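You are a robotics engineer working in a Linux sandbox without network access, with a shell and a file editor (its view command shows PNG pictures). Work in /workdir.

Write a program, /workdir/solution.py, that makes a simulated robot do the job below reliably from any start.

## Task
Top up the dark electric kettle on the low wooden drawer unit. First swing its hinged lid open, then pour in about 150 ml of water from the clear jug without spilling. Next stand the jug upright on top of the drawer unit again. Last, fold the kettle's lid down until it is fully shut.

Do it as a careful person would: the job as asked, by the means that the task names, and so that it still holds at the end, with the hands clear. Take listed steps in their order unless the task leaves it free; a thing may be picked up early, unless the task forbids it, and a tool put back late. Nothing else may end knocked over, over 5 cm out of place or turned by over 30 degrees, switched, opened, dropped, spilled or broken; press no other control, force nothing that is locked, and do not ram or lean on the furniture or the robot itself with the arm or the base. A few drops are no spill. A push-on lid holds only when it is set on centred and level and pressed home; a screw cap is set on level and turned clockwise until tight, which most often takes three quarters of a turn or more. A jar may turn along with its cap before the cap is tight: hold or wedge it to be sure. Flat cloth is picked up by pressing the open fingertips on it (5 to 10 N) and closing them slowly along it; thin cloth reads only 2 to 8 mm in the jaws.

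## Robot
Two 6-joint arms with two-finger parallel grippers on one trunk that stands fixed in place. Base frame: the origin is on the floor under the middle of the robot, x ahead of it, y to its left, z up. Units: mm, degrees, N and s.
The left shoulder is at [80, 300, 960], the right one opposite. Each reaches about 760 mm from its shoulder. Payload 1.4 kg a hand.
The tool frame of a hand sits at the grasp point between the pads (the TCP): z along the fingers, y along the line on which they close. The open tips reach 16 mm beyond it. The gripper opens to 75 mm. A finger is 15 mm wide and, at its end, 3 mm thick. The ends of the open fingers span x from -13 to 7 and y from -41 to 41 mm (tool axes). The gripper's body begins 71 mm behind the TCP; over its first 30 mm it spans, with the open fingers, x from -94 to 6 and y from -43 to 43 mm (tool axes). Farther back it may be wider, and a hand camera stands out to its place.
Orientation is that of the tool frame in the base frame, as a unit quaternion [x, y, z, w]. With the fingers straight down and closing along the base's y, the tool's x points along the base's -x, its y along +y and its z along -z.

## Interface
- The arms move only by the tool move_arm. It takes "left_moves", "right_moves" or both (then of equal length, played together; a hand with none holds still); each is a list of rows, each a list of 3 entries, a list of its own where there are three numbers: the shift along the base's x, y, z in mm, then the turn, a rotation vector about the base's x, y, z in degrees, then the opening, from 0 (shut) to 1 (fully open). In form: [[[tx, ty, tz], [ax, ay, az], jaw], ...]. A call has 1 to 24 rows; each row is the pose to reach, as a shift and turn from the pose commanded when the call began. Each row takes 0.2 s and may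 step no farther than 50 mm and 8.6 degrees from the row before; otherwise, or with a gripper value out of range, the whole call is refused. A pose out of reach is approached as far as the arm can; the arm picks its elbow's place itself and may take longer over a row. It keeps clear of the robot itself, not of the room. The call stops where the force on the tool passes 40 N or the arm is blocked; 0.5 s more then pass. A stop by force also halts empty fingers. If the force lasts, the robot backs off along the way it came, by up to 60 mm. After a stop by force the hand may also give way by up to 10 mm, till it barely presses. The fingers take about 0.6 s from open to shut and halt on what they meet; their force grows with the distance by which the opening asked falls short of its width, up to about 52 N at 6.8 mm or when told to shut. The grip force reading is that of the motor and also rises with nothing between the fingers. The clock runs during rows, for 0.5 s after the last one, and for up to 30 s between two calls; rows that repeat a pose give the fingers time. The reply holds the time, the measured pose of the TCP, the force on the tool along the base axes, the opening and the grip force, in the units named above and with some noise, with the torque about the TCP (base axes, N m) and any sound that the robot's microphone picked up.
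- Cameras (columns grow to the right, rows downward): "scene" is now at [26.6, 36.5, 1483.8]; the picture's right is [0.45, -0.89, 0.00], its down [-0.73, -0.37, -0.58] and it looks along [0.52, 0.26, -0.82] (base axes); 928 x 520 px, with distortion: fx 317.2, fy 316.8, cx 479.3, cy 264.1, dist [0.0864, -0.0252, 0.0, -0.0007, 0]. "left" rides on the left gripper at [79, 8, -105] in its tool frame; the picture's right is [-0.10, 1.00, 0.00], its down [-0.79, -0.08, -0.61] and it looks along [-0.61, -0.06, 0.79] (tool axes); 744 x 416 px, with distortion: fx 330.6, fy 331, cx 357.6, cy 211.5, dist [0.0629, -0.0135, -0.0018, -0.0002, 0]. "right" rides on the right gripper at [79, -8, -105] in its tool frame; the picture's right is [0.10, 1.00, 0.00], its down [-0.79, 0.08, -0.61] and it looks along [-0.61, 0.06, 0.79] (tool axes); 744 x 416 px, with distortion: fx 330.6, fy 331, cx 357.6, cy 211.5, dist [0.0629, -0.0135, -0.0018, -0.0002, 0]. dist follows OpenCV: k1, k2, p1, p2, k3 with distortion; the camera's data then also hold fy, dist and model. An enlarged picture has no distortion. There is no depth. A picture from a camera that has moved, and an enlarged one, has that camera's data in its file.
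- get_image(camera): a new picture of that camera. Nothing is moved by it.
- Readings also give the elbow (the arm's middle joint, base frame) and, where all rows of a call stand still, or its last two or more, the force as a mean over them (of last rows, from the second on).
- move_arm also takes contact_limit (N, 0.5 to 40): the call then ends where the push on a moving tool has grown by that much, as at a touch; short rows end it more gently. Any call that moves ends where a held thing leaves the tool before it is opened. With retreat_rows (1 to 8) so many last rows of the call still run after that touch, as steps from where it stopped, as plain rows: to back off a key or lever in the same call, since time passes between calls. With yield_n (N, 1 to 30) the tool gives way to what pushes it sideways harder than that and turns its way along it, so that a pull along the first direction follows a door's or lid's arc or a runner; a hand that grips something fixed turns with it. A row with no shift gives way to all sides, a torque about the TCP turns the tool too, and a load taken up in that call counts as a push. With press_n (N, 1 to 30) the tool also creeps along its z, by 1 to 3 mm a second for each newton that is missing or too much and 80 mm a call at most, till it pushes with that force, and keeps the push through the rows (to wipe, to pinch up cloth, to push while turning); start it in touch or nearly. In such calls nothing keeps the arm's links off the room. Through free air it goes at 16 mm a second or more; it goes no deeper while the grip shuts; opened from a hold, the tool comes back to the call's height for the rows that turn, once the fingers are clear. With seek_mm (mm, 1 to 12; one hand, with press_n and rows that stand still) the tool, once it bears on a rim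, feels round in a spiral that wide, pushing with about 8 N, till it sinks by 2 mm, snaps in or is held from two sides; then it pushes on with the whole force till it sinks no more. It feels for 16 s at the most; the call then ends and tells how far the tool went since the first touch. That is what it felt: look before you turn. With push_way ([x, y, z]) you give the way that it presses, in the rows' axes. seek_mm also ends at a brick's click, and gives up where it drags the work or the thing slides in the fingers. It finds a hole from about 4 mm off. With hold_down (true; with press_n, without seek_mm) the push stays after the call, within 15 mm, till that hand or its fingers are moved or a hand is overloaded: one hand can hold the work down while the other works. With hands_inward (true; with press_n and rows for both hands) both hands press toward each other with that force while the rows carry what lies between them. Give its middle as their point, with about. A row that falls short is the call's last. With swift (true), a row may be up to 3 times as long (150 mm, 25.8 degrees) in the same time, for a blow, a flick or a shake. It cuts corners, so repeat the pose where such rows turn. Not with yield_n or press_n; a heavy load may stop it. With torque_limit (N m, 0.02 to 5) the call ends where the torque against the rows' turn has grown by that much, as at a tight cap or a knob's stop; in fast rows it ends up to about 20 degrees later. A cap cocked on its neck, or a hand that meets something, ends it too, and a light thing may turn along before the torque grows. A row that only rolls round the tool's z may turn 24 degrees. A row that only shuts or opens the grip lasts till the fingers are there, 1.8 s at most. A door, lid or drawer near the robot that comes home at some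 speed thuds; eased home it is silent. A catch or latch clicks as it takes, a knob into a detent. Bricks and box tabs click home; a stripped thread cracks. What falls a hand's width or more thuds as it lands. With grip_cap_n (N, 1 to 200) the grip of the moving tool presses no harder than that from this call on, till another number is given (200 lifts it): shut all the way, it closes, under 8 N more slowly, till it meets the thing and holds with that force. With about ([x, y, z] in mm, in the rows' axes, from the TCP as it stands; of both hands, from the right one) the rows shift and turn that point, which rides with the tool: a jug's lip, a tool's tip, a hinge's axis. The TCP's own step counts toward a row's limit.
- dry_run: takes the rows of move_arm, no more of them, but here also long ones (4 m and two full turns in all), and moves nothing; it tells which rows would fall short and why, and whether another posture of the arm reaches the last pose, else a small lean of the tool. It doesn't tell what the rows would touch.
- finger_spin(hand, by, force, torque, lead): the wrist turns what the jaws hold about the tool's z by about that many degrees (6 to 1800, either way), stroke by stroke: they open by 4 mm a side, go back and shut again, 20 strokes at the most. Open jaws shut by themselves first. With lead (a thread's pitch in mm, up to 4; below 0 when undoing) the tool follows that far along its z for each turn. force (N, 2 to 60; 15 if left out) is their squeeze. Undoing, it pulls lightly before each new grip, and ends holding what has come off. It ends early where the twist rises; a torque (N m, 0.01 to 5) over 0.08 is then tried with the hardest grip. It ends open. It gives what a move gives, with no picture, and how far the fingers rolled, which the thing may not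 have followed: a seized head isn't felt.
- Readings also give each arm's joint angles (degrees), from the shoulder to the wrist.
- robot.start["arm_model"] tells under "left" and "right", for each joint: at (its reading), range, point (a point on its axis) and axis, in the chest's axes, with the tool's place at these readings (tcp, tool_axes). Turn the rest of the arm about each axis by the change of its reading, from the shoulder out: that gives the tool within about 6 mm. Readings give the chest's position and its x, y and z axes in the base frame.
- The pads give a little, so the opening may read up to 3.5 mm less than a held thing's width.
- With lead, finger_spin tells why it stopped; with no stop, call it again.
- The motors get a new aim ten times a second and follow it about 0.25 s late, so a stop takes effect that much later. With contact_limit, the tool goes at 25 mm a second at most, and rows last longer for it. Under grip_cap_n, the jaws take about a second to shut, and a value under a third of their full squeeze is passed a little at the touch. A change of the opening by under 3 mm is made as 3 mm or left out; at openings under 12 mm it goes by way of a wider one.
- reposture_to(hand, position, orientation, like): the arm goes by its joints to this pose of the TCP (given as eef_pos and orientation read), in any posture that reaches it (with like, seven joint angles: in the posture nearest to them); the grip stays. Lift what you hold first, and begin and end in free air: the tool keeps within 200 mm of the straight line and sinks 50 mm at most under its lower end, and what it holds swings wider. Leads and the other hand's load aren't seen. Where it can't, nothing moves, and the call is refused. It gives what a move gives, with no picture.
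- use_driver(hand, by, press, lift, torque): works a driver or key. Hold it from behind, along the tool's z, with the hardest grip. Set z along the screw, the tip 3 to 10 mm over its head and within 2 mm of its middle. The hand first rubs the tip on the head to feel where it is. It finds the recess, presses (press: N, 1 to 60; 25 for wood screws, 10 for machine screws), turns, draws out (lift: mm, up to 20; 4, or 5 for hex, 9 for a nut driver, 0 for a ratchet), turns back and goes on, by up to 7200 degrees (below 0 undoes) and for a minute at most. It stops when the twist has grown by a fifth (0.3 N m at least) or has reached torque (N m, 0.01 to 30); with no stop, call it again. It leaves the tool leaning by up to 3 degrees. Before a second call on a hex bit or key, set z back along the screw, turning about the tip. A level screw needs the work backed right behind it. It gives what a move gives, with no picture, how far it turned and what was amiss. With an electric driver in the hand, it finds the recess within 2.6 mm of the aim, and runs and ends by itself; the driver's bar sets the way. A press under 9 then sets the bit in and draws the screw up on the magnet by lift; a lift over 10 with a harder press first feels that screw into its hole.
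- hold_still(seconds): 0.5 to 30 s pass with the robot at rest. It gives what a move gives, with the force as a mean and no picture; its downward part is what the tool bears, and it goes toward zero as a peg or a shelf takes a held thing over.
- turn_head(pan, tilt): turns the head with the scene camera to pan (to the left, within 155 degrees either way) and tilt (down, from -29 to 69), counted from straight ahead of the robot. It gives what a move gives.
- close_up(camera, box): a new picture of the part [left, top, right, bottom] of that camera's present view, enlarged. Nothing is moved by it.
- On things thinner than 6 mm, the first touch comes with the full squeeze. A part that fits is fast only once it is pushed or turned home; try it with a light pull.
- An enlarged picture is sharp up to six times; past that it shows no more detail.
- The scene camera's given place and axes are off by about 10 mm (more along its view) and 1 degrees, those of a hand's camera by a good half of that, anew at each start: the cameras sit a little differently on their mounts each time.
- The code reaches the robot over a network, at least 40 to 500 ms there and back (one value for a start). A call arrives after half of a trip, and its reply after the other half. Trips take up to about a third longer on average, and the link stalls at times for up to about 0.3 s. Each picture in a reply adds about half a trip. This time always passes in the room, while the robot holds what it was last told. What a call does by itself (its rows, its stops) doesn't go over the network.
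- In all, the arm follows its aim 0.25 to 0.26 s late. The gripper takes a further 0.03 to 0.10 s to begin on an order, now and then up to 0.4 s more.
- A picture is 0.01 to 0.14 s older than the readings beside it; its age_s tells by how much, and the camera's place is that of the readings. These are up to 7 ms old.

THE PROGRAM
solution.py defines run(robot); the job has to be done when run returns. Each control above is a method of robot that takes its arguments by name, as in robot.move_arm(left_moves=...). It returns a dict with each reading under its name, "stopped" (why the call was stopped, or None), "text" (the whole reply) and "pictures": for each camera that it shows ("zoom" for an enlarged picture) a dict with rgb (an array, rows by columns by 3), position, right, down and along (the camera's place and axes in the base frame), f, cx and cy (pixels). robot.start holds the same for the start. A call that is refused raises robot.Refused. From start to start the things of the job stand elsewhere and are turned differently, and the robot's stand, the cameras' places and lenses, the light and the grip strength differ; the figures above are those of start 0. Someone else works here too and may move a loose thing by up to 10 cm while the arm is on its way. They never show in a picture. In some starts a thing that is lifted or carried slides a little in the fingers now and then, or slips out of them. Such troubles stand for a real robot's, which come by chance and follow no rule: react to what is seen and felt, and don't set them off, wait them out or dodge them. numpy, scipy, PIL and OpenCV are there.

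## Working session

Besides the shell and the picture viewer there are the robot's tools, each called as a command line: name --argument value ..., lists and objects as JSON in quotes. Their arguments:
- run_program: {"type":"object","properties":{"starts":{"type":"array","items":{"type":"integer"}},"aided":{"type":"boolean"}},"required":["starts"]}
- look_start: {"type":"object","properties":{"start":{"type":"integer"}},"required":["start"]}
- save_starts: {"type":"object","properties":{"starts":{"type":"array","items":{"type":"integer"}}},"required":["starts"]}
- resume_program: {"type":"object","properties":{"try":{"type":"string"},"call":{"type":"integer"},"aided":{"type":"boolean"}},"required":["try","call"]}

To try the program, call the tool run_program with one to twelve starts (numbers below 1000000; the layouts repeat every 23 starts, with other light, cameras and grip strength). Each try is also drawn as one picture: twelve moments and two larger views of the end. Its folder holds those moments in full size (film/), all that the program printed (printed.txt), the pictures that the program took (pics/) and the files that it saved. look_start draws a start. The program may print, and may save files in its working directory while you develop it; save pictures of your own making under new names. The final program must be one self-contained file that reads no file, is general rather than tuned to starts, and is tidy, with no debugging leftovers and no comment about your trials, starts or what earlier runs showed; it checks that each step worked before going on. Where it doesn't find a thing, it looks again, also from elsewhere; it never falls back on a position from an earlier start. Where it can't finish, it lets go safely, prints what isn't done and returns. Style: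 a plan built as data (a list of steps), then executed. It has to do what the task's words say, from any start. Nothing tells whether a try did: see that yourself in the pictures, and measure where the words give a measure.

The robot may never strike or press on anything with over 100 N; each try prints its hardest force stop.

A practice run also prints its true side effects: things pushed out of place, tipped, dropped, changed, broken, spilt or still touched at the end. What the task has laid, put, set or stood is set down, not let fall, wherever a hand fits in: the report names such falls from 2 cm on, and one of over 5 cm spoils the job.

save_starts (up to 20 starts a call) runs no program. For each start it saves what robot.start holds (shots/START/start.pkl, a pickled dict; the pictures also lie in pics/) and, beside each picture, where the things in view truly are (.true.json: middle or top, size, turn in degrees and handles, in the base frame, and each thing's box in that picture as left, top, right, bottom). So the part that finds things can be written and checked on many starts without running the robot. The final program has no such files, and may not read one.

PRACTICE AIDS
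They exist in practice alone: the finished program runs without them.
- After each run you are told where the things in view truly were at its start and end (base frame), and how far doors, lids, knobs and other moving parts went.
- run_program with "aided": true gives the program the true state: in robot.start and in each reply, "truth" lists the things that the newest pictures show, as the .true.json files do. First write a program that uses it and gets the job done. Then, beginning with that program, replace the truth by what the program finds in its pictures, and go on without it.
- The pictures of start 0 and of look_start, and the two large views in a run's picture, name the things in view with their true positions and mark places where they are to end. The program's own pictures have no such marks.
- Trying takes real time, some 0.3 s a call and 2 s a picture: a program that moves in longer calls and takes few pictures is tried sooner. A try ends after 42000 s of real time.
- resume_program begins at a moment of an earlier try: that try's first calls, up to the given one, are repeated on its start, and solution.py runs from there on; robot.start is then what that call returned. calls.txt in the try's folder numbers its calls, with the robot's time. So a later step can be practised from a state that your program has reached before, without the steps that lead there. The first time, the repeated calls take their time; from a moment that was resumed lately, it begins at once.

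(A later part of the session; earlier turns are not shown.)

run_program --starts '[36,37,38]'

```text
start 36: the program ran to its end; ended at 236 s after 134 calls; force stops 0; side effects: none; picture: runs/028_start36/film.png
truly, at the start (base frame, mm): kettle lid middle [533.0, -17.0, 830.0], turned to -0.0 degrees (shut 0.0, open 85.0); water jug middle [417.0, 96.0, 660.0], turned 48.0 degrees; electric kettle middle [551.0, -32.0, 719.0], turned -40.0 degrees; tissue pack middle [590.0, 187.0, 761.0], turned -137.0 degrees; tissue pack middle [590.0, 187.0, 726.0], turned -133.0 degrees; tissue pack middle [590.0, 187.0, 691.0], turned -137.0 degrees; cup lid middle [700.0, -403.0, 894.0], turned -135.0 degrees; tissue pack middle [590.0, 187.0, 656.0], turned -133.0 degrees; clear tub middle [598.0, 202.0, 670.0], turned -135.0 degrees; takeaway cup middle [700.0, -403.0, 805.0], turned -135.0 degrees; tissue pack middle [590.0, 187.0, 621.0], turned -137.0 degrees; small card box middle [757.0, -304.0, 767.0], turned -105.0 degrees; pedestal key middle [550.0, -234.0, 538.0], turned -135.0 degrees; kettle switch middle [617.0, -88.0, 639.0], turned to 0.0 degrees (shut 0.0, open 14.0); pedestal lock middle [565.0, -222.0, 538.0], turned to 90.0 degrees (shut 0.0, open 90.0); kettle base middle [534.0, -18.0, 611.0], turned -40.0 degrees
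truly, at the end (base frame, mm): kettle lid middle [533.0, -17.0, 830.0], turned to -0.0 degrees (shut 0.0, open 85.0); water jug middle [427.0, 88.0, 660.0], turned 44.0 degrees; electric kettle middle [552.0, -31.0, 719.0], turned -36.0 degrees; pedestal top top [607.0, 49.0, 600.0], turned -45.0 degrees; tissue pack middle [590.0, 187.0, 761.0], turned -137.0 degrees; tissue pack middle [590.0, 187.0, 726.0], turned -133.0 degrees; tissue pack middle [590.0, 187.0, 691.0], turned -137.0 degrees; cup lid middle [700.0, -403.0, 894.0], turned -135.0 degrees; tissue pack middle [590.0, 187.0, 656.0], turned -133.0 degrees; clear tub middle [598.0, 202.0, 670.0], turned -135.0 degrees; takeaway cup middle [700.0, -403.0, 805.0], turned -135.0 degrees; tissue pack middle [590.0, 187.0, 621.0], turned -137.0 degrees; small card box middle [757.0, -304.0, 767.0], turned -105.0 degrees
truly, parts that move: kettle lid turns from 0 (shut) to 85 (open) degrees: -0 at the start, -0 to 85 on the way, -0 at the end; kettle switch turns from 0 (shut) to 14 (open) degrees: 0 at the start, 0 to 0 on the way, 0 at the end; pedestal lock turns from 0 (shut) to 90 (open) degrees: 90 at the start, 90 to 90 on the way, 90 at the end; pedestal top drawer slides from 0 (shut) to 330 (open) mm: 0 at the start, 0 to 0 on the way, 0 at the end; desk lamp head turns from 0 (shut) to 60 (open) degrees: 48 at the start, 48 to 48 on the way, 48 at the end; desk lamp power button slides from 0 (shut) to 2 (open) mm: -0 at the start, -0 to -0 on the way, -0 at the end; pedestal middle drawer slides from 0 (shut) to 330 (open) mm: 0 at the start, 0 to 0 on the way, 0 at the end
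Done: about 155 ml poured, the jug stands, the lid is shut.

start 37: the program ran to its end; ended at 223 s after 132 calls; force stops 0; side effects: none; picture: runs/028_start37/film.png
truly, at the start (base frame, mm): kettle lid middle [533.0, -17.0, 830.0], turned to -0.0 degrees (shut 0.0, open 85.0); water jug middle [386.0, 78.0, 660.0], turned -128.0 degrees; electric kettle middle [551.0, -32.0, 719.0], turned -40.0 degrees; pedestal top top [607.0, 49.0, 600.0], turned -45.0 degrees; tissue pack middle [590.0, 187.0, 761.0], turned -137.0 degrees; tissue pack middle [590.0, 187.0, 726.0], turned -133.0 degrees; tissue pack middle [590.0, 187.0, 691.0], turned -137.0 degrees; cup lid middle [700.0, -403.0, 894.0], turned -135.0 degrees; tissue pack middle [590.0, 187.0, 656.0], turned -133.0 degrees; clear tub middle [598.0, 202.0, 670.0], turned -135.0 degrees; takeaway cup middle [700.0, -403.0, 805.0], turned -135.0 degrees; tissue pack middle [590.0, 187.0, 621.0], turned -137.0 degrees; small card box middle [757.0, -304.0, 767.0], turned -105.0 degrees; pedestal key middle [550.0, -234.0, 538.0], turned -135.0 degrees; kettle switch middle [617.0, -88.0, 639.0], turned to 0.0 degrees (shut 0.0, open 14.0); pedestal lock middle [565.0, -222.0, 538.0], turned to 90.0 degrees (shut 0.0, open 90.0)
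truly, at the end (base frame, mm): kettle lid middle [534.0, -17.0, 830.0], turned to -0.0 degrees (shut 0.0, open 85.0); water jug middle [412.0, 63.0, 660.0], turned -122.0 degrees; electric kettle middle [551.0, -32.0, 719.0], turned -39.0 degrees; pedestal top top [607.0, 49.0, 600.0], turned -45.0 degrees; tissue pack middle [590.0, 187.0, 761.0], turned -137.0 degrees; tissue pack middle [590.0, 187.0, 726.0], turned -133.0 degrees; cup lid middle [700.0, -403.0, 894.0], turned -135.0 degrees; tissue pack middle [590.0, 187.0, 691.0], turned -137.0 degrees; takeaway cup middle [700.0, -403.0, 805.0], turned -135.0 degrees; tissue pack middle [590.0, 187.0, 656.0], turned -133.0 degrees; clear tub middle [598.0, 202.0, 670.0], turned -135.0 degrees; tissue pack middle [590.0, 187.0, 621.0], turned -137.0 degrees; small card box middle [757.0, -304.0, 767.0], turned -105.0 degrees
truly, parts that move: kettle lid turns from 0 (shut) to 85 (open) degrees: -0 at the start, -0 to 85 on the way, -0 at the end; kettle switch turns from 0 (shut) to 14 (open) degrees: 0 at the start, 0 to 0 on the way, 0 at the end; pedestal lock turns from 0 (shut) to 90 (open) degrees: 90 at the start, 90 to 90 on the way, 90 at the end; pedestal top drawer slides from 0 (shut) to 330 (open) mm: 0 at the start, 0 to 0 on the way, 0 at the end; desk lamp head turns from 0 (shut) to 60 (open) degrees: 48 at the start, 48 to 48 on the way, 48 at the end; desk lamp power button slides from 0 (shut) to 2 (open) mm: -0 at the start, -0 to -0 on the way, -0 at the end; pedestal middle drawer slides from 0 (shut) to 330 (open) mm: 0 at the start, 0 to 0 on the way, 0 at the end
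Done: about 147 ml poured, the jug stands, the lid is shut.

start 38: the program ran to its end; ended at 212 s after 134 calls; force stops 0; side effects: none; picture: runs/028_start38/film.png
truly, at the start (base frame, mm): kettle lid middle [533.0, -17.0, 830.0], turned to -0.0 degrees (shut 0.0, open 85.0); water jug middle [357.0, 42.0, 660.0], turned 45.0 degrees; electric kettle middle [551.0, -32.0, 719.0], turned -40.0 degrees; pedestal top top [607.0, 49.0, 600.0], turned -45.0 degrees; tissue pack middle [590.0, 187.0, 761.0], turned -137.0 degrees; tissue pack middle [590.0, 187.0, 726.0], turned -133.0 degrees; tissue pack middle [590.0, 187.0, 691.0], turned -137.0 degrees; cup lid middle [700.0, -403.0, 894.0], turned -135.0 degrees; tissue pack middle [590.0, 187.0, 656.0], turned -133.0 degrees; clear tub middle [598.0, 202.0, 670.0], turned -135.0 degrees; takeaway cup middle [700.0, -403.0, 805.0], turned -135.0 degrees; tissue pack middle [590.0, 187.0, 621.0], turned -137.0 degrees; small card box middle [757.0, -304.0, 767.0], turned -105.0 degrees; pedestal key middle [550.0, -234.0, 538.0], turned -135.0 degrees; kettle switch middle [617.0, -88.0, 639.0], turned to 0.0 degrees (shut 0.0, open 14.0); pedestal lock middle [565.0, -222.0, 538.0], turned to 90.0 degrees (shut 0.0, open 90.0)
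truly, at the end (base frame, mm): kettle lid middle [533.0, -18.0, 830.0], turned to -0.0 degrees (shut 0.0, open 85.0); water jug middle [373.0, 38.0, 660.0], turned 43.0 degrees; electric kettle middle [551.0, -31.0, 719.0], turned -37.0 degrees; tissue pack middle [590.0, 187.0, 761.0], turned -137.0 degrees; tissue pack middle [590.0, 187.0, 726.0], turned -133.0 degrees; tissue pack middle [590.0, 187.0, 691.0], turned -137.0 degrees; cup lid middle [700.0, -403.0, 894.0], turned -135.0 degrees; tissue pack middle [590.0, 187.0, 656.0], turned -133.0 degrees; clear tub middle [598.0, 202.0, 670.0], turned -135.0 degrees; takeaway cup middle [700.0, -403.0, 805.0], turned -135.0 degrees; tissue pack middle [590.0, 187.0, 621.0], turned -137.0 degrees; small card box middle [757.0, -304.0, 767.0], turned -105.0 degrees
truly, parts that move: kettle lid turns from 0 (shut) to 85 (open) degrees: -0 at the start, -0 to 85 on the way, -0 at the end; kettle switch turns from 0 (shut) to 14 (open) degrees: 0 at the start, 0 to 0 on the way, 0 at the end; pedestal lock turns from 0 (shut) to 90 (open) degrees: 90 at the start, 90 to 90 on the way, 90 at the end; pedestal top drawer slides from 0 (shut) to 330 (open) mm: 0 at the start, 0 to 0 on the way, 0 at the end; desk lamp head turns from 0 (shut) to 60 (open) degrees: 48 at the start, 48 to 48 on the way, 48 at the end; desk lamp power button slides from 0 (shut) to 2 (open) mm: -0 at the start, -0 to -0 on the way, -0 at the end; pedestal middle drawer slides from 0 (shut) to 330 (open) mm: 0 at the start, 0 to 0 on the way, 0 at the end
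Done: about 151 ml poured, the jug stands, the lid is shut.
```

View /workdir/runs/028_start37/film.png

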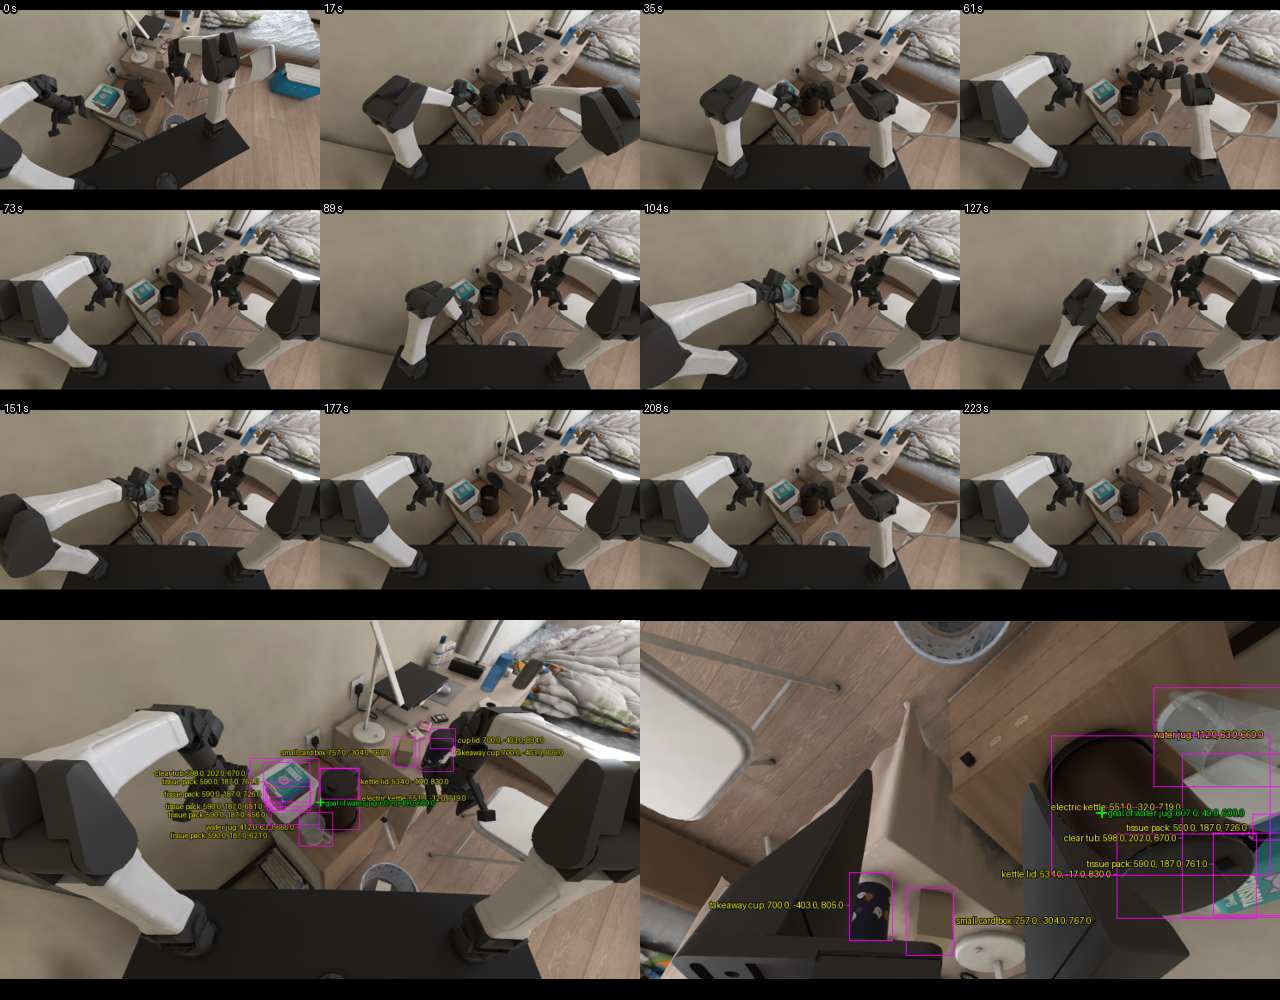

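```bash
cd /workdir && ls runs/028_start37 runs/028_start37/pics | head -80; awk 'length>105 {print FILENAME": "FNR": "length}' main.py
```

```text
runs/028_start37:
calls.txt
film
film.png
pics
printed.txt
solution.py

runs/028_start37/pics:
000_left.json
000_left.png
000_right.json
000_right.png
000_scene.json
000_scene.png
002_scene.json
002_scene.png
003_zoom.json
003_zoom.png
006_left.json
006_left.png
007_left.json
007_left.png
009_left.json
009_left.png
012_right.json
012_right.png
013_right.json
013_right.png
016_right.json
016_right.png
055_scene.json
055_scene.png
056_zoom.json
056_zoom.png
058_scene.json
058_scene.png
059_zoom.json
059_zoom.png
060_zoom.json
060_zoom.png
061_zoom.json
061_zoom.png
065_left.json
065_left.png
067_left.json
067_left.png
076_left.json
076_left.png
078_left.json
078_left.png
081_left.json
081_left.png
083_scene.json
083_scene.png
084_zoom.json
084_zoom.png
088_left.json
088_left.png
091_left.json
091_left.png
099_left.json
099_left.png
107_left.json
107_left.png
110_left.json
110_left.png
112_left.json
112_left.png
124_scene.json
124_scene.png
125_zoom.json
125_zoom.png
126_zoom.json
126_zoom.png
128_scene.json
128_scene.png
129_zoom.json
129_zoom.png
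131_right.json
main.py: 290: 107
main.py: 320: 108
main.py: 321: 109
main.py: 523: 108
main.py: 648: 108
main.py: 819: 108
main.py: 871: 107
main.py: 872: 106
main.py: 873: 106
main.py: 874: 112
```

```bash
cd /workdir && cp main.py base028.py && cat main.py dev.py > solution.py
```

```text
(no output)
```

run_program --starts '[39,40,41,42,43,44,45]' --aided true

```text
start 39: the program ran to its end; ended at 316 s after 183 calls; force stops 0; side effects: none; picture: runs/029_start39/film.png
truly, at the start (base frame, mm): kettle lid middle [533.0, -17.0, 830.0], turned to -0.0 degrees (shut 0.0, open 85.0); water jug middle [354.0, 45.0, 660.0], turned -134.0 degrees; electric kettle middle [551.0, -32.0, 719.0], turned -40.0 degrees; pedestal top top [607.0, 49.0, 600.0], turned -45.0 degrees; tissue pack middle [590.0, 187.0, 761.0], turned -137.0 degrees; tissue pack middle [590.0, 187.0, 726.0], turned -133.0 degrees; tissue pack middle [590.0, 187.0, 691.0], turned -137.0 degrees; cup lid middle [700.0, -403.0, 894.0], turned -135.0 degrees; tissue pack middle [590.0, 187.0, 656.0], turned -133.0 degrees; clear tub middle [598.0, 202.0, 670.0], turned -135.0 degrees; takeaway cup middle [700.0, -403.0, 805.0], turned -135.0 degrees; tissue pack middle [590.0, 187.0, 621.0], turned -137.0 degrees; small card box middle [757.0, -304.0, 767.0], turned -105.0 degrees; pedestal key middle [550.0, -234.0, 538.0], turned -135.0 degrees; pedestal lock middle [565.0, -222.0, 538.0], turned to 90.0 degrees (shut 0.0, open 90.0); kettle switch middle [617.0, -88.0, 639.0], turned to 0.0 degrees (shut 0.0, open 14.0)
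truly, at the end (base frame, mm): kettle lid middle [533.0, -16.0, 830.0], turned to -0.0 degrees (shut 0.0, open 85.0); water jug middle [390.0, 27.0, 660.0], turned -130.0 degrees; electric kettle middle [551.0, -31.0, 720.0], turned -38.0 degrees; tissue pack middle [590.0, 187.0, 761.0], turned -137.0 degrees; tissue pack middle [590.0, 187.0, 726.0], turned -133.0 degrees; tissue pack middle [590.0, 187.0, 691.0], turned -137.0 degrees; cup lid middle [700.0, -403.0, 894.0], turned -135.0 degrees; tissue pack middle [590.0, 187.0, 656.0], turned -133.0 degrees; takeaway cup middle [700.0, -403.0, 805.0], turned -135.0 degrees; clear tub middle [598.0, 202.0, 670.0], turned -135.0 degrees; tissue pack middle [590.0, 187.0, 621.0], turned -137.0 degrees; small card box middle [757.0, -304.0, 767.0], turned -105.0 degrees
truly, parts that move: kettle lid turns from 0 (shut) to 85 (open) degrees: -0 at the start, -0 to 85 on the way, -0 at the end; pedestal lock turns from 0 (shut) to 90 (open) degrees: 90 at the start, 90 to 90 on the way, 90 at the end; kettle switch turns from 0 (shut) to 14 (open) degrees: 0 at the start, 0 to 0 on the way, 0 at the end; pedestal top drawer slides from 0 (shut) to 330 (open) mm: 0 at the start, 0 to 0 on the way, 0 at the end; desk lamp head turns from 0 (shut) to 60 (open) degrees: 48 at the start, 48 to 48 on the way, 48 at the end; desk lamp power button slides from 0 (shut) to 2 (open) mm: -0 at the start, -0 to -0 on the way, -0 at the end; pedestal middle drawer slides from 0 (shut) to 330 (open) mm: 0 at the start, 0 to 0 on the way, 0 at the end
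Done: about 153 ml poured, the jug stands, the lid is shut.

start 40: the program ran to its end; ended at 226 s after 144 calls; force stops 0; side effects: none; picture: runs/029_start40/film.png
truly, at the start (base frame, mm): kettle lid middle [568.0, 19.0, 830.0], turned to -0.0 degrees (shut 0.0, open 85.0); water jug middle [420.0, 109.0, 660.0], turned -145.0 degrees; electric kettle middle [586.0, 4.0, 719.0], turned -40.0 degrees; pedestal top top [643.0, 84.0, 600.0], turned -45.0 degrees; tissue pack middle [626.0, 223.0, 761.0], turned -137.0 degrees; tissue pack middle [626.0, 223.0, 726.0], turned -133.0 degrees; tissue pack middle [626.0, 223.0, 691.0], turned -137.0 degrees; tissue pack middle [626.0, 223.0, 656.0], turned -133.0 degrees; clear tub middle [633.0, 237.0, 670.0], turned -135.0 degrees; cup lid middle [735.0, -368.0, 894.0], turned -135.0 degrees; takeaway cup middle [735.0, -368.0, 805.0], turned -135.0 degrees; tissue pack middle [626.0, 223.0, 621.0], turned -137.0 degrees; pedestal key middle [586.0, -199.0, 538.0], turned -135.0 degrees; small card box middle [792.0, -269.0, 767.0], turned -105.0 degrees; pedestal lock middle [601.0, -187.0, 538.0], turned to 90.0 degrees (shut 0.0, open 90.0); kettle base middle [569.0, 18.0, 611.0], turned -40.0 degrees
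truly, at the end (base frame, mm): kettle lid middle [569.0, 19.0, 830.0], turned to -0.0 degrees (shut 0.0, open 85.0); water jug middle [431.0, 101.0, 660.0], turned -146.0 degrees; electric kettle middle [585.0, 3.0, 719.0], turned -42.0 degrees; pedestal top top [643.0, 84.0, 600.0], turned -45.0 degrees; tissue pack middle [626.0, 223.0, 761.0], turned -137.0 degrees; tissue pack middle [626.0, 223.0, 726.0], turned -133.0 degrees; tissue pack middle [626.0, 223.0, 691.0], turned -137.0 degrees; cup lid middle [735.0, -368.0, 894.0], turned -135.0 degrees; tissue pack middle [626.0, 223.0, 656.0], turned -133.0 degrees; clear tub middle [633.0, 237.0, 670.0], turned -135.0 degrees; takeaway cup middle [735.0, -368.0, 805.0], turned -135.0 degrees; tissue pack middle [626.0, 223.0, 621.0], turned -137.0 degrees
truly, parts that move: kettle lid turns from 0 (shut) to 85 (open) degrees: -0 at the start, -0 to 85 on the way, -0 at the end; pedestal lock turns from 0 (shut) to 90 (open) degrees: 90 at the start, 90 to 90 on the way, 90 at the end; kettle switch turns from 0 (shut) to 14 (open) degrees: 0 at the start, 0 to 0 on the way, 0 at the end; pedestal top drawer slides from 0 (shut) to 330 (open) mm: 0 at the start, 0 to 0 on the way, 0 at the end; desk lamp head turns from 0 (shut) to 60 (open) degrees: 48 at the start, 48 to 48 on the way, 48 at the end; desk lamp power button slides from 0 (shut) to 2 (open) mm: -0 at the start, -0 to -0 on the way, -0 at the end; pedestal middle drawer slides from 0 (shut) to 330 (open) mm: 0 at the start, 0 to 0 on the way, 0 at the end
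Done: about 145 ml poured, the jug stands, the lid is shut.

start 41: the program ran to its end; ended at 239 s after 131 calls; force stops 0; side effects: none; picture: runs/029_start41/film.png
truly, at the start (base frame, mm): kettle lid middle [533.0, -17.0, 830.0], turned to -0.0 degrees (shut 0.0, open 85.0); water jug middle [383.0, 76.0, 660.0], turned -143.0 degrees; electric kettle middle [551.0, -32.0, 719.0], turned -40.0 degrees; pedestal top top [607.0, 49.0, 600.0], turned -45.0 degrees; tissue pack middle [590.0, 187.0, 761.0], turned -137.0 degrees; tissue pack middle [590.0, 187.0, 726.0], turned -133.0 degrees; tissue pack middle [590.0, 187.0, 691.0], turned -137.0 degrees; tissue pack middle [590.0, 187.0, 656.0], turned -133.0 degrees; clear tub middle [598.0, 202.0, 670.0], turned -135.0 degrees; cup lid middle [700.0, -403.0, 894.0], turned -135.0 degrees; takeaway cup middle [700.0, -403.0, 805.0], turned -135.0 degrees; tissue pack middle [590.0, 187.0, 621.0], turned -137.0 degrees; small card box middle [757.0, -304.0, 767.0], turned -105.0 degrees; pedestal key middle [550.0, -234.0, 538.0], turned -135.0 degrees; kettle switch middle [617.0, -88.0, 639.0], turned to 0.0 degrees (shut 0.0, open 14.0); pedestal lock middle [565.0, -222.0, 538.0], turned to 90.0 degrees (shut 0.0, open 90.0)
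truly, at the end (base frame, mm): kettle lid middle [532.0, -17.0, 830.0], turned to -0.0 degrees (shut 0.0, open 85.0); water jug middle [405.0, 58.0, 660.0], turned -143.0 degrees; electric kettle middle [552.0, -30.0, 719.0], turned -34.0 degrees; tissue pack middle [590.0, 187.0, 761.0], turned -137.0 degrees; tissue pack middle [590.0, 187.0, 726.0], turned -133.0 degrees; tissue pack middle [590.0, 187.0, 691.0], turned -137.0 degrees; cup lid middle [700.0, -403.0, 894.0], turned -135.0 degrees; tissue pack middle [590.0, 187.0, 656.0], turned -133.0 degrees; clear tub middle [598.0, 202.0, 670.0], turned -135.0 degrees; takeaway cup middle [700.0, -403.0, 805.0], turned -135.0 degrees; tissue pack middle [590.0, 187.0, 621.0], turned -137.0 degrees; small card box middle [757.0, -304.0, 767.0], turned -105.0 degrees
truly, parts that move: kettle lid turns from 0 (shut) to 85 (open) degrees: -0 at the start, -0 to 84.2 on the way, -0 at the end; kettle switch turns from 0 (shut) to 14 (open) degrees: 0 at the start, 0 to 0 on the way, 0 at the end; pedestal lock turns from 0 (shut) to 90 (open) degrees: 90 at the start, 90 to 90 on the way, 90 at the end; pedestal top drawer slides from 0 (shut) to 330 (open) mm: 0 at the start, 0 to 0 on the way, 0 at the end; desk lamp head turns from 0 (shut) to 60 (open) degrees: 48 at the start, 48 to 48 on the way, 48 at the end; desk lamp power button slides from 0 (shut) to 2 (open) mm: -0 at the start, -0 to -0 on the way, -0 at the end; pedestal middle drawer slides from 0 (shut) to 330 (open) mm: 0 at the start, 0 to 0 on the way, 0 at the end
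Done: about 143 ml poured, the jug stands, the lid is shut.

start 42: the program ran to its end; ended at 151 s after 93 calls; force stops 0; side effects: water jug tipped; spilled 161 ml or g; water jug was dropped, not set down; something was spilt; picture: runs/029_start42/film.png
truly, at the start (base frame, mm): kettle lid middle [603.0, -17.0, 830.0], turned to -0.0 degrees (shut 0.0, open 85.0); water jug middle [441.0, 64.0, 660.0], turned -136.0 degrees; electric kettle middle [621.0, -32.0, 719.0], turned -40.0 degrees; pedestal top top [678.0, 49.0, 600.0], turned -45.0 degrees; tissue pack middle [661.0, 187.0, 761.0], turned -137.0 degrees; tissue pack middle [661.0, 187.0, 726.0], turned -133.0 degrees; tissue pack middle [661.0, 187.0, 691.0], turned -137.0 degrees; tissue pack middle [661.0, 187.0, 656.0], turned -133.0 degrees; clear tub middle [668.0, 202.0, 670.0], turned -135.0 degrees; cup lid middle [771.0, -403.0, 894.0], turned -135.0 degrees; takeaway cup middle [771.0, -403.0, 805.0], turned -135.0 degrees; pedestal key middle [621.0, -234.0, 538.0], turned -135.0 degrees; pedestal lock middle [636.0, -222.0, 538.0], turned to 90.0 degrees (shut 0.0, open 90.0); kettle base middle [605.0, -18.0, 611.0], turned -40.0 degrees; small card box middle [827.0, -304.0, 767.0], turned -105.0 degrees
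truly, at the end (base frame, mm): kettle lid middle [658.0, -53.0, 896.0], turned to 84.9 degrees (shut 0.0, open 85.0); water jug middle [-6.0, 300.0, 35.0], turned -33.0 degrees; electric kettle middle [624.0, -31.0, 719.0], turned -34.0 degrees; tissue pack middle [661.0, 187.0, 761.0], turned -137.0 degrees; tissue pack middle [661.0, 187.0, 726.0], turned -133.0 degrees; tissue pack middle [661.0, 187.0, 691.0], turned -137.0 degrees; cup lid middle [771.0, -403.0, 894.0], turned -135.0 degrees; tissue pack middle [661.0, 187.0, 656.0], turned -133.0 degrees; clear tub middle [668.0, 202.0, 670.0], turned -135.0 degrees; takeaway cup middle [771.0, -403.0, 805.0], turned -135.0 degrees
truly, parts that move: kettle lid turns from 0 (shut) to 85 (open) degrees: -0 at the start, -0 to 85 on the way, 84.9 at the end; pedestal lock turns from 0 (shut) to 90 (open) degrees: 90 at the start, 90 to 90 on the way, 90 at the end; pedestal top drawer slides from 0 (shut) to 330 (open) mm: 0 at the start, 0 to 0 on the way, 0 at the end; desk lamp power button slides from 0 (shut) to 2 (open) mm: -0 at the start, -0 to -0 on the way, -0 at the end; desk lamp head turns from 0 (shut) to 60 (open) degrees: 48 at the start, 48 to 48 on the way, 48 at the end; pedestal middle drawer slides from 0 (shut) to 330 (open) mm: 0 at the start, 0 to 0 on the way, 0 at the end
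Setback: the left arm was stopped: stopped in row 11 (left hand): the held thing left the tool; the commanded pose is now the measured one.
Stopped, as the jug is nowhere to be seen. Not done: pour the water and stand the jug down; shut the lid.

start 43: the program ran to its end; ended at 266 s after 150 calls; force stops 0; side effects: none; picture: runs/029_start43/film.png
truly, at the start (base frame, mm): kettle lid middle [603.0, -17.0, 830.0], turned to -0.0 degrees (shut 0.0, open 85.0); water jug middle [490.0, 105.0, 660.0], turned -129.0 degrees; electric kettle middle [621.0, -32.0, 719.0], turned -40.0 degrees; tissue pack middle [661.0, 187.0, 761.0], turned -137.0 degrees; tissue pack middle [661.0, 187.0, 726.0], turned -133.0 degrees; tissue pack middle [661.0, 187.0, 691.0], turned -137.0 degrees; tissue pack middle [661.0, 187.0, 656.0], turned -133.0 degrees; clear tub middle [668.0, 202.0, 670.0], turned -135.0 degrees; cup lid middle [771.0, -403.0, 894.0], turned -135.0 degrees; takeaway cup middle [771.0, -403.0, 805.0], turned -135.0 degrees; pedestal key middle [621.0, -234.0, 538.0], turned -135.0 degrees; pedestal lock middle [636.0, -222.0, 538.0], turned to 90.0 degrees (shut 0.0, open 90.0); small card box middle [827.0, -304.0, 767.0], turned -105.0 degrees; kettle base middle [605.0, -18.0, 611.0], turned -40.0 degrees
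truly, at the end (base frame, mm): kettle lid middle [604.0, -15.0, 830.0], turned to -0.0 degrees (shut 0.0, open 85.0); water jug middle [511.0, 92.0, 660.0], turned -124.0 degrees; electric kettle middle [622.0, -31.0, 720.0], turned -38.0 degrees; tissue pack middle [661.0, 187.0, 761.0], turned -137.0 degrees; tissue pack middle [661.0, 187.0, 726.0], turned -133.0 degrees; tissue pack middle [661.0, 187.0, 691.0], turned -137.0 degrees; tissue pack middle [661.0, 187.0, 656.0], turned -133.0 degrees; clear tub middle [668.0, 202.0, 670.0], turned -135.0 degrees; cup lid middle [771.0, -403.0, 894.0], turned -135.0 degrees; tissue pack middle [661.0, 187.0, 621.0], turned -137.0 degrees; takeaway cup middle [771.0, -403.0, 805.0], turned -135.0 degrees
truly, parts that move: kettle lid turns from 0 (shut) to 85 (open) degrees: -0 at the start, -0 to 85 on the way, -0 at the end; pedestal lock turns from 0 (shut) to 90 (open) degrees: 90 at the start, 90 to 90 on the way, 90 at the end; pedestal top drawer slides from 0 (shut) to 330 (open) mm: 0 at the start, 0 to 0 on the way, 0 at the end; desk lamp head turns from 0 (shut) to 60 (open) degrees: 48 at the start, 48 to 48 on the way, 48 at the end; desk lamp power button slides from 0 (shut) to 2 (open) mm: -0 at the start, -0 to -0 on the way, -0 at the end; pedestal middle drawer slides from 0 (shut) to 330 (open) mm: 0 at the start, 0 to 0 on the way, 0 at the end
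Done: about 147 ml poured, the jug stands, the lid is shut.

start 44: the program ran to its end; ended at 229 s after 128 calls; force stops 0; side effects: none; picture: runs/029_start44/film.png
truly, at the start (base frame, mm): kettle lid middle [533.0, -17.0, 830.0], turned to -0.0 degrees (shut 0.0, open 85.0); water jug middle [378.0, 65.0, 660.0], turned 47.0 degrees; electric kettle middle [551.0, -32.0, 719.0], turned -40.0 degrees; tissue pack middle [590.0, 187.0, 761.0], turned -137.0 degrees; tissue pack middle [590.0, 187.0, 726.0], turned -133.0 degrees; tissue pack middle [590.0, 187.0, 691.0], turned -137.0 degrees; tissue pack middle [590.0, 187.0, 656.0], turned -133.0 degrees; cup lid middle [700.0, -403.0, 894.0], turned -135.0 degrees; clear tub middle [598.0, 202.0, 670.0], turned -135.0 degrees; takeaway cup middle [700.0, -403.0, 805.0], turned -135.0 degrees; tissue pack middle [590.0, 187.0, 621.0], turned -137.0 degrees; small card box middle [757.0, -304.0, 767.0], turned -105.0 degrees; pedestal key middle [550.0, -234.0, 538.0], turned -135.0 degrees; pedestal lock middle [565.0, -222.0, 538.0], turned to 90.0 degrees (shut 0.0, open 90.0); kettle switch middle [617.0, -88.0, 639.0], turned to 0.0 degrees (shut 0.0, open 14.0); kettle base middle [534.0, -18.0, 611.0], turned -40.0 degrees
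truly, at the end (base frame, mm): kettle lid middle [534.0, -16.0, 830.0], turned to -0.0 degrees (shut 0.0, open 85.0); water jug middle [399.0, 58.0, 660.0], turned 49.0 degrees; electric kettle middle [552.0, -30.0, 719.0], turned -36.0 degrees; tissue pack middle [590.0, 187.0, 761.0], turned -137.0 degrees; tissue pack middle [590.0, 187.0, 726.0], turned -133.0 degrees; tissue pack middle [590.0, 187.0, 691.0], turned -137.0 degrees; cup lid middle [700.0, -403.0, 894.0], turned -135.0 degrees; tissue pack middle [590.0, 187.0, 656.0], turned -133.0 degrees; clear tub middle [598.0, 202.0, 670.0], turned -135.0 degrees; takeaway cup middle [700.0, -403.0, 805.0], turned -135.0 degrees; tissue pack middle [590.0, 187.0, 621.0], turned -137.0 degrees; small card box middle [757.0, -304.0, 767.0], turned -105.0 degrees
truly, parts that move: kettle lid turns from 0 (shut) to 85 (open) degrees: -0 at the start, -0 to 85 on the way, -0 at the end; pedestal lock turns from 0 (shut) to 90 (open) degrees: 90 at the start, 90 to 90 on the way, 90 at the end; kettle switch turns from 0 (shut) to 14 (open) degrees: 0 at the start, 0 to 0 on the way, 0 at the end; pedestal top drawer slides from 0 (shut) to 330 (open) mm: 0 at the start, 0 to 0 on the way, 0 at the end; desk lamp head turns from 0 (shut) to 60 (open) degrees: 48 at the start, 48 to 48 on the way, 48 at the end; desk lamp power button slides from 0 (shut) to 2 (open) mm: -0 at the start, -0 to -0 on the way, -0 at the end; pedestal middle drawer slides from 0 (shut) to 330 (open) mm: 0 at the start, 0 to 0 on the way, 0 at the end
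Done: about 140 ml poured, the jug stands, the lid is shut.

start 45: the program ran to its end; ended at 254 s after 135 calls; force stops 0; side effects: none; picture: runs/029_start45/film.png
truly, at the start (base frame, mm): kettle lid middle [533.0, -17.0, 830.0], turned to -0.0 degrees (shut 0.0, open 85.0); water jug middle [414.0, 96.0, 660.0], turned -134.0 degrees; electric kettle middle [551.0, -32.0, 719.0], turned -40.0 degrees; pedestal top top [607.0, 49.0, 600.0], turned -45.0 degrees; tissue pack middle [590.0, 187.0, 761.0], turned -137.0 degrees; tissue pack middle [590.0, 187.0, 726.0], turned -133.0 degrees; tissue pack middle [590.0, 187.0, 691.0], turned -137.0 degrees; cup lid middle [700.0, -403.0, 894.0], turned -135.0 degrees; tissue pack middle [590.0, 187.0, 656.0], turned -133.0 degrees; clear tub middle [598.0, 202.0, 670.0], turned -135.0 degrees; takeaway cup middle [700.0, -403.0, 805.0], turned -135.0 degrees; tissue pack middle [590.0, 187.0, 621.0], turned -137.0 degrees; small card box middle [757.0, -304.0, 767.0], turned -105.0 degrees; pedestal key middle [550.0, -234.0, 538.0], turned -135.0 degrees; kettle switch middle [617.0, -88.0, 639.0], turned to 0.0 degrees (shut 0.0, open 14.0); pedestal lock middle [565.0, -222.0, 538.0], turned to 90.0 degrees (shut 0.0, open 90.0)
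truly, at the end (base frame, mm): kettle lid middle [534.0, -16.0, 830.0], turned to -0.0 degrees (shut 0.0, open 85.0); water jug middle [434.0, 86.0, 660.0], turned -127.0 degrees; electric kettle middle [551.0, -31.0, 719.0], turned -38.0 degrees; tissue pack middle [590.0, 187.0, 761.0], turned -137.0 degrees; tissue pack middle [590.0, 187.0, 726.0], turned -133.0 degrees; cup lid middle [700.0, -403.0, 894.0], turned -135.0 degrees; tissue pack middle [590.0, 187.0, 691.0], turned -137.0 degrees; takeaway cup middle [700.0, -403.0, 805.0], turned -135.0 degrees; tissue pack middle [590.0, 187.0, 656.0], turned -133.0 degrees; clear tub middle [598.0, 202.0, 670.0], turned -135.0 degrees; tissue pack middle [590.0, 187.0, 621.0], turned -137.0 degrees; small card box middle [757.0, -304.0, 767.0], turned -105.0 degrees; pedestal key middle [550.0, -234.0, 538.0], turned -135.0 degrees
truly, parts that move: kettle lid turns from 0 (shut) to 85 (open) degrees: -0 at the start, -0 to 85 on the way, -0 at the end; kettle switch turns from 0 (shut) to 14 (open) degrees: 0 at the start, 0 to 0 on the way, 0 at the end; pedestal lock turns from 0 (shut) to 90 (open) degrees: 90 at the start, 90 to 90 on the way, 90 at the end; pedestal top drawer slides from 0 (shut) to 330 (open) mm: 0 at the start, 0 to 0 on the way, 0 at the end; desk lamp head turns from 0 (shut) to 60 (open) degrees: 48 at the start, 48 to 48 on the way, 48 at the end; desk lamp power button slides from 0 (shut) to 2 (open) mm: -0 at the start, -0 to -0 on the way, -0 at the end; pedestal middle drawer slides from 0 (shut) to 330 (open) mm: 0 at the start, 0 to 0 on the way, 0 at the end
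Done: about 153 ml poured, the jug stands, the lid is shut.
```

```bash
cd /workdir && python sl.py 029
```

```text
39: (lid -0.6/-0.0) K.37 K.37 k.63 L.53 k.63 pop9 (lid 81.4/82.7) [V221.7 .60] j.38 j.23 j.27 j.25 j.19 j.21 j.25 <tilt 70.3/70> j.23 [V78.2 .15] <tilt 70.9/71> j.21 [V73.3 .17] j.19 j.25 slidez3.3r-2.8 [V90.7 .52] j.39 j.28 j.26 j.27 j.20 j.23 j.27 <tilt 72.5/73> j.24 [V61.1 .19] j.24 j.26 slidez0.4r-6.8 [V69.2 .53] (lid 81.2/82.6) k.60 L.55 k.62 press16 (lid 0.3/-0.0)
40: (lid 0.2/-0.0) K.42 K.41 k.62 L.43 k.65 pop11 (lid 76.5/81.6) [V232.2 .48] j.37 j.23 j.29 j.25 j.20 j.23 j.25 <tilt 68.7/68> j.25 [V120.5 .25] <tilt 72.0/72> j.27 [V85.7 .22] j.20 j.25 slidez2.3r1.3 [V251.1 .07] [V87.2 .47] (lid 79.2/81.6) k.64 L.57 k.63 press20 (lid 0.2/-0.0)
41: (lid -0.5/-0.0) K.43 K.42 k.64 L.52 k.62 pop5 (lid 84.9/83.1) [V231.2 .08] [V458.0 .07] [V211.1 .50] j.39 j.29 j.30 j.28 j.23 j.28 j.28 <tilt 71.3/71> j.27 [V79.7 .25] <tilt 73.4/74> j.26 [V63.2 .17] j.21 j.29 slidez1.1r0.7 [V67.6 .48] (lid 84.3/83.1) k.64 L.47 k.66 press12 (lid 0.3/-0.0)
42: (lid -0.5/-0.0) K.45 K.43 k.56 L.50 k.54 pop8 (lid 84.0/84.9) [V267.3 .48] j.43 j.29 j.32 j.32 
      !![lift_jug] the left arm was stopped: stopped in row 11 (left hand): the held t
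      [V534.5 .08] [V160.9 .07] [V248.9 .03] [V276.3 .11] [V337.9 .09] [V246.9 .04] [V42.6 .07] [V387.6 .10] [V274.0 .08] [V376.4 .08] [V214.8 .07] [V64.7 .08] [V275.5 .06] [V69.8 .07] [V57.2 .09] [V190.3 .04] 
      !![water_is_poured] the jug is nowhere to be seen
     
43: (lid 0.2/-0.0) K.42 K.39 k.62 L.58 k.71 pop7 (lid 81.3/85.0) [V280.8 .14] [V401.4 .07] [V548.8 .03] [V215.3 .45] j.31 j.22 j.26 j.24 j.21 j.25 j.27 <tilt 70.6/71> j.25 [V82.6 .21] <tilt 72.8/73> j.26 [V68.8 .21] j.21 j.21 slidez2.7r1.1 [V271.9 .09] [V206.4 .06] [V195.6 .14] [V339.4 .02] [V9.3 .06] [V68.2 .42] (lid 79.5/85.0) k.71 L.60 k.63 press14 (lid 0.1/-0.0)
44: (lid -0.3/-0.0) K.38 K.35 k.59 L.49 k.59 pop5 (lid 84.3/84.9) [V282.4 .64] j.38 j.26 j.26 j.27 j.23 j.24 j.26 <tilt 64.1/64> j.23 [V156.4 .24] <tilt 65.8/66> j.26 [V140.7 .26] j.26 j.26 slidez1.3r-6.3 [V142.6 .54] (lid 84.8/84.9) k.59 L.56 k.62 press14 (lid 0.1/-0.0)
45: (lid -0.3/-0.0) K.41 K.39 k.58 L.49 k.59 pop7 (lid 82.3/85.0) [V243.1 .08] [V265.7 .40] j.31 j.25 j.26 j.25 j.21 j.25 j.26 <tilt 65.8/66> j.25 [V123.8 .22] <tilt 66.4/66> j.25 [V128.6 .28] <tilt 68.1/68> j.25 [V108.5 .27] j.20 j.25 slidez2.1r-1.3 [V239.3 .10] [V112.3 .35] (lid 82.6/85.0) k.64 L.55 k.60 press16 (lid -0.4/-0.0)
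```

```bash
cd /workdir && sed -n '/>> grip_jug/,/>> water_is/p' runs/029_start42/log.txt | cut -c1-420; echo; sed -n '/>> pour/,/<< pour/p' runs/029_start39/log.txt | cut -c1-260
```

```text
>> grip_jug #51
   #52 t96.5 l n11 P 426.7 124.4 895.2 F -6.7 4.4 -1.3 w75.0 | lid 84.9 K 624.0 -31.0 719.0 t1 y-34.0 J 441.0 64.0 660.0 t0 y-136.0
   #53 t98.6 l n6 P 425.7 123.5 795.1 F 2.1 -0.7 1.6 w75.0 | lid 84.9 K 624.0 -31.0 719.0 t1 y-34.0 J 441.0 64.0 660.0 t0 y-136.0
   look #54 left
   fit near_jug_shape sc 0.43 move 2.7 2.7 -7.4 turn 1.8 -2.2 -0.0
   #55 t102.0 l n6 P 439.9 126.7 744.5 F -0.1 0.1 1.5 w38.1 | lid 84.9 K 624.0 -31.0 719.0 t1 y-34.0 J 441.0 64.0 660.0 t0 y-136.0
   look #56 left
   fit near_jug_shape sc 0.29 move 7.4 -3.0 -3.1 turn -0.8 -0.5 -0.0
   #57 t105.6 l n7 P 458.2 125.1 693.0 F -2.2 0.9 2.8 w38.1 | lid 84.9 K 624.0 -31.0 719.0 t1 y-34.0 J 441.0 64.0 660.0 t0 y-136.0
   #58 t108.3 l n7 P 458.3 127.1 692.9 F -2.5 0.3 2.9 w5.3 | lid 84.9 K 624.0 -31.0 719.0 t1 y-34.0 J 444.0 61.0 663.0 t3 y-132.0
   look #59 left
   fit held_jug_shape sc 0.32 slide 1.0 -0.5 2.7 1.6 2.7
<< grip_jug None lid 84.0 V 267.3 offL 16.0 6.2 -14.4 offR -1.1 -1.4 -16.7 skew -0.6 -0.1 1.8 |  lid 84.9 K 624.0 -31.0 719.0 t1 y-34.0 J 444.0 61.0 663.0 t3 y-132.0
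>> lift_jug #59
   #60 t111.1 l n5 P 459.3 128.4 728.4 F 3.2 0.0 -8.0 w5.3 | lid 84.9 K 624.0 -31.0 719.0 t1 y-34.0 J 447.0 66.0 695.0 t3 y-132.0   est J 467.9 79.9 691.0 t1.3
   look #61 left
   fit held_jug_shape sc 0.32 slide 1.0 -0.5 2.6 1.5 2.7
   #62 t115.5 l n18 P 465.3 125.9 878.5 F -0.1 0.0 0.2 w0.0 | lid 84.9 K 624.0 -31.0 719.0 t1 y-34.0 J -57.0 333.0 55.0 t86 y-33.0 heard: thud, thud, thud stopped in row 11 (left hand): the held thing left the tool; the commanded pose is now the measured one   est J 477.1 75.9 844.0 t6.8
!! the left arm was stopped: stopped in row 11 (left hand): the held thing left the tool; the commanded pose is now the measured one
>> clear_hands #62
   #63 t117.7 l n6 P 466.7 125.7 878.9 F 1.9 0.0 -0.6 w0.0 | lid 84.9 K 624.0 -31.0 719.0 t1 y-34.0 J -6.0 300.0 35.0 t86 y-33.0
   #64 t121.6 l n15 P 421.5 125.9 1065.9 F 0.6 1.6 -2.6 w0.0 | lid 84.9 K 624.0 -31.0 719.0 t1 y-34.0 J -6.0 300.0 35.0 t86 y-33.0
   #65 t124.5 l n10 P 353.2 302.6 949.8 F -0.8 0.1 0.5 w75.0 | lid 84.9 K 624.0 -31.0 719.0 t1 y-34.0 J -6.0 300.0 35.0 t86 y-33.0
<< clear_hands None lid 84.0 V 267.3 offL 16.0 6.2 -14.4 offR -1.1 -1.4 -16.7 skew -0.6 -0.1 1.8 |  lid 84.9 K 624.0 -31.0 719.0 t1 y-34.0 J -6.0 300.0 35.0 t86 y-33.0
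>> water_is_poured #65

>> pour #78
   look #79 left
   fit held_jug_shape sc 0.25 slide 0.5 -1.3 3.9 0.2 3.1
   #80 t127.3 l n8 P 585.4 45.0 944.0 F 1.9 -0.4 -1.2 w5.5 | lid 82.7 K 551.0 -31.0 720.0 t1 y-38.0 J 569.0 54.0 873.0 t55 y166.0   est J 582.8 65.1 881.1 t55.4
   #81 t131.2 l n16 P 572.0 31.9 930.0 F -4.4 4.8 0.3 w5.2 | lid 82.7 K 551.0 -31.0 720.0 t1 y-38.0 J 566.0 56.0 861.0 t70 y155.0   est J 577.3 63.9 869.9 t70.3
   #82 t135.4 l n0 P 572.0 32.1 929.8 F -0.6 1.2 0.6 w5.2 | lid 82.7 K 551.0 -31.0 720.0 t1 y-38.0 J 566.0 56.0 860.0 t70 y155.0   est J 577.3 64.1 869.7 t70.3
   #83 t137.8 l n8 P 571.4 74.7 951.6 F 6.4 -4.9 -1.1 w5.2 | lid 82.7 K 551.0 -31.0 720.0 t1 y-38.0 J 542.0 67.0 883.0 t40 y173.0   est J 559.4 83.2 888.4 t40.5
   #84 t139.4 l n0 P 571.4 74.8 951.4 F 4.0 -3.6 -1.1 w5.2 | lid 82.7 K 551.0 -31.0 720.0 t1 y-38.0 J 542.0 67.0 883.0 t40 y173.0   est J 559.4 83.3 888.2 t40.5
   look #85 left
   fit held_jug_shape sc 0.23 slide 0.1 -1.5 4.0 0.2 3.0
   water 78.2 sc 0.15 (np.float64(101.69573292346189),)
   #86 t143.7 l n15 P 574.5 33.2 935.9 F 0.5 0.3 0.3 w5.2 | lid 82.7 K 551.0 -31.0 720.0 t1 y-38.0 J 568.0 55.0 866.0 t69 y156.0   est J 579.7 63.2 875.0 t68.6
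   #87 t145.0 l n3 P 571.3 31.7 932.0 F -0.8 0.5 0.3 w5.2 | lid 82.7 K 551.0 -31.0 720.0 t1 y-38.0 J 566.0 56.0 863.0 t71 y154.0   est J 577.2 63.8 871.8 t70.9
   #88 t149.2 l n0 P 571.3 31.7 932.1 F -0.2 0.8 1.2 w5.2 | lid 82.7 K 551.0 -31.0 720.0 t1 y-38.0 J 566.0 56.0 863.0 t71 y154.0   est J 577.2 63.8 871.9 t70.9
   #89 t151.8 l n8 P 570.2 74.8 948.0 F -1.6 0.7 -3.6 w5.2 | lid 82.7 K 551.0 -31.0 720.0 t1 y-38.0 J 541.0 67.0 880.0 t40 y173.0   est J 557.5 83.4 884.9 t40.4
   #90 t153.5 l n0 P 570.1 75.0 948.0 F 2.2 -1.4 -3.1 w5.2 | lid 82.7 K 551.0 -31.0 720.0 t1 y-38.0 J 540.0 68.0 880.0 t40 y173.0   est J 557.3 83.7 884.9 t40.4
   look #91 left
   fit held_jug_shape sc 0.21 slide -0.1 -0.2 5.1 -0.6 2.4
   water 73.3 sc 0.17 (np.float64(71.69573292346189),)
<< pour None lid 81.5 V 77.3 offL 13.9 -12.2 -25.9 offR 1.2 -22.6 -16.4 skew 3.3 5.9 5.3 |  lid 82.7 K 551.0 -31.0 720.0 t1 y-38.0 J 540.0 68.0 880.0 t40 y173.0
>> pour #130
   look #131 left
   fit held_jug_shape sc 0.27 slide -0.0 -0.9 -0.1 -5.0 3.3
   #132 t225.7 l n14 P 575.9 33.5 930.3 F 0.9 0.6 0.1 w4.8 | lid 82.7 K 551.0 -31.0 720.0 t1 y-38.0 J 573.0 57.0 859.0 t68 y152.0   est J 586.5 60.5 872.4 t67.4
   #133 t227.7 l n6 P 571.3 29.1 926.6 F 3.4 -3.9 0.2 w4.8 | lid 82.7 K 551.0 -31.0 720.0 t1 y-38.0 J 573.0 57.0 856.0 t73 y148.0   est J 584.6 60.1 870.0 t72.5
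   #134 t231.8 l n0 P 571.5 29.0 926.8 F 0.5 0.6 0.4 w4.5 | lid 82.7 K 551.0 -31.0 720.0 t1 y-38.0 J 574.0 57.0 857.0 t73 y148.0   est J 584.9 59.9 870.2 t72.5
   #135 t234.4 l n9 P 573.3 76.3 945.3 F 4.6 -4.1 -1.5 w4.5 | lid 82.6 K 551.0 -31.0 720.0 t1 y-38.0 J 546.0 71.0 874.0 t40 y169.0   est J 567.0 82.4 884.1 t40.6
   #136 t236.0 l n0 P 573.3 76.3 945.2 F 4.1 -2.5 -1.2 w4.5 | lid 82.6 K 551.0 -31.0 720.0 t1 y-38.0 J 546.0 71.0 874.0 t40 y169.0   est J 567.0 82.4 884.0 t40.6
   look #137 left
   fit held_jug_shape sc 0.24 slide -0.2 -1.2 -0.0 -5.1 3.6
   water 61.1 sc 0.19 (np.float64(71.69573292346189),)
<< pour None lid 81.1 V 65.1 offL 13.9 -12.2 -25.9 offR 1.2 -22.6 -16.4 skew 1.1 5.4 5.6 |  lid 82.6 K 551.0 -31.0 720.0 t1 y-38.0 J 546.0 71.0 874.0 t40 y169.0
```

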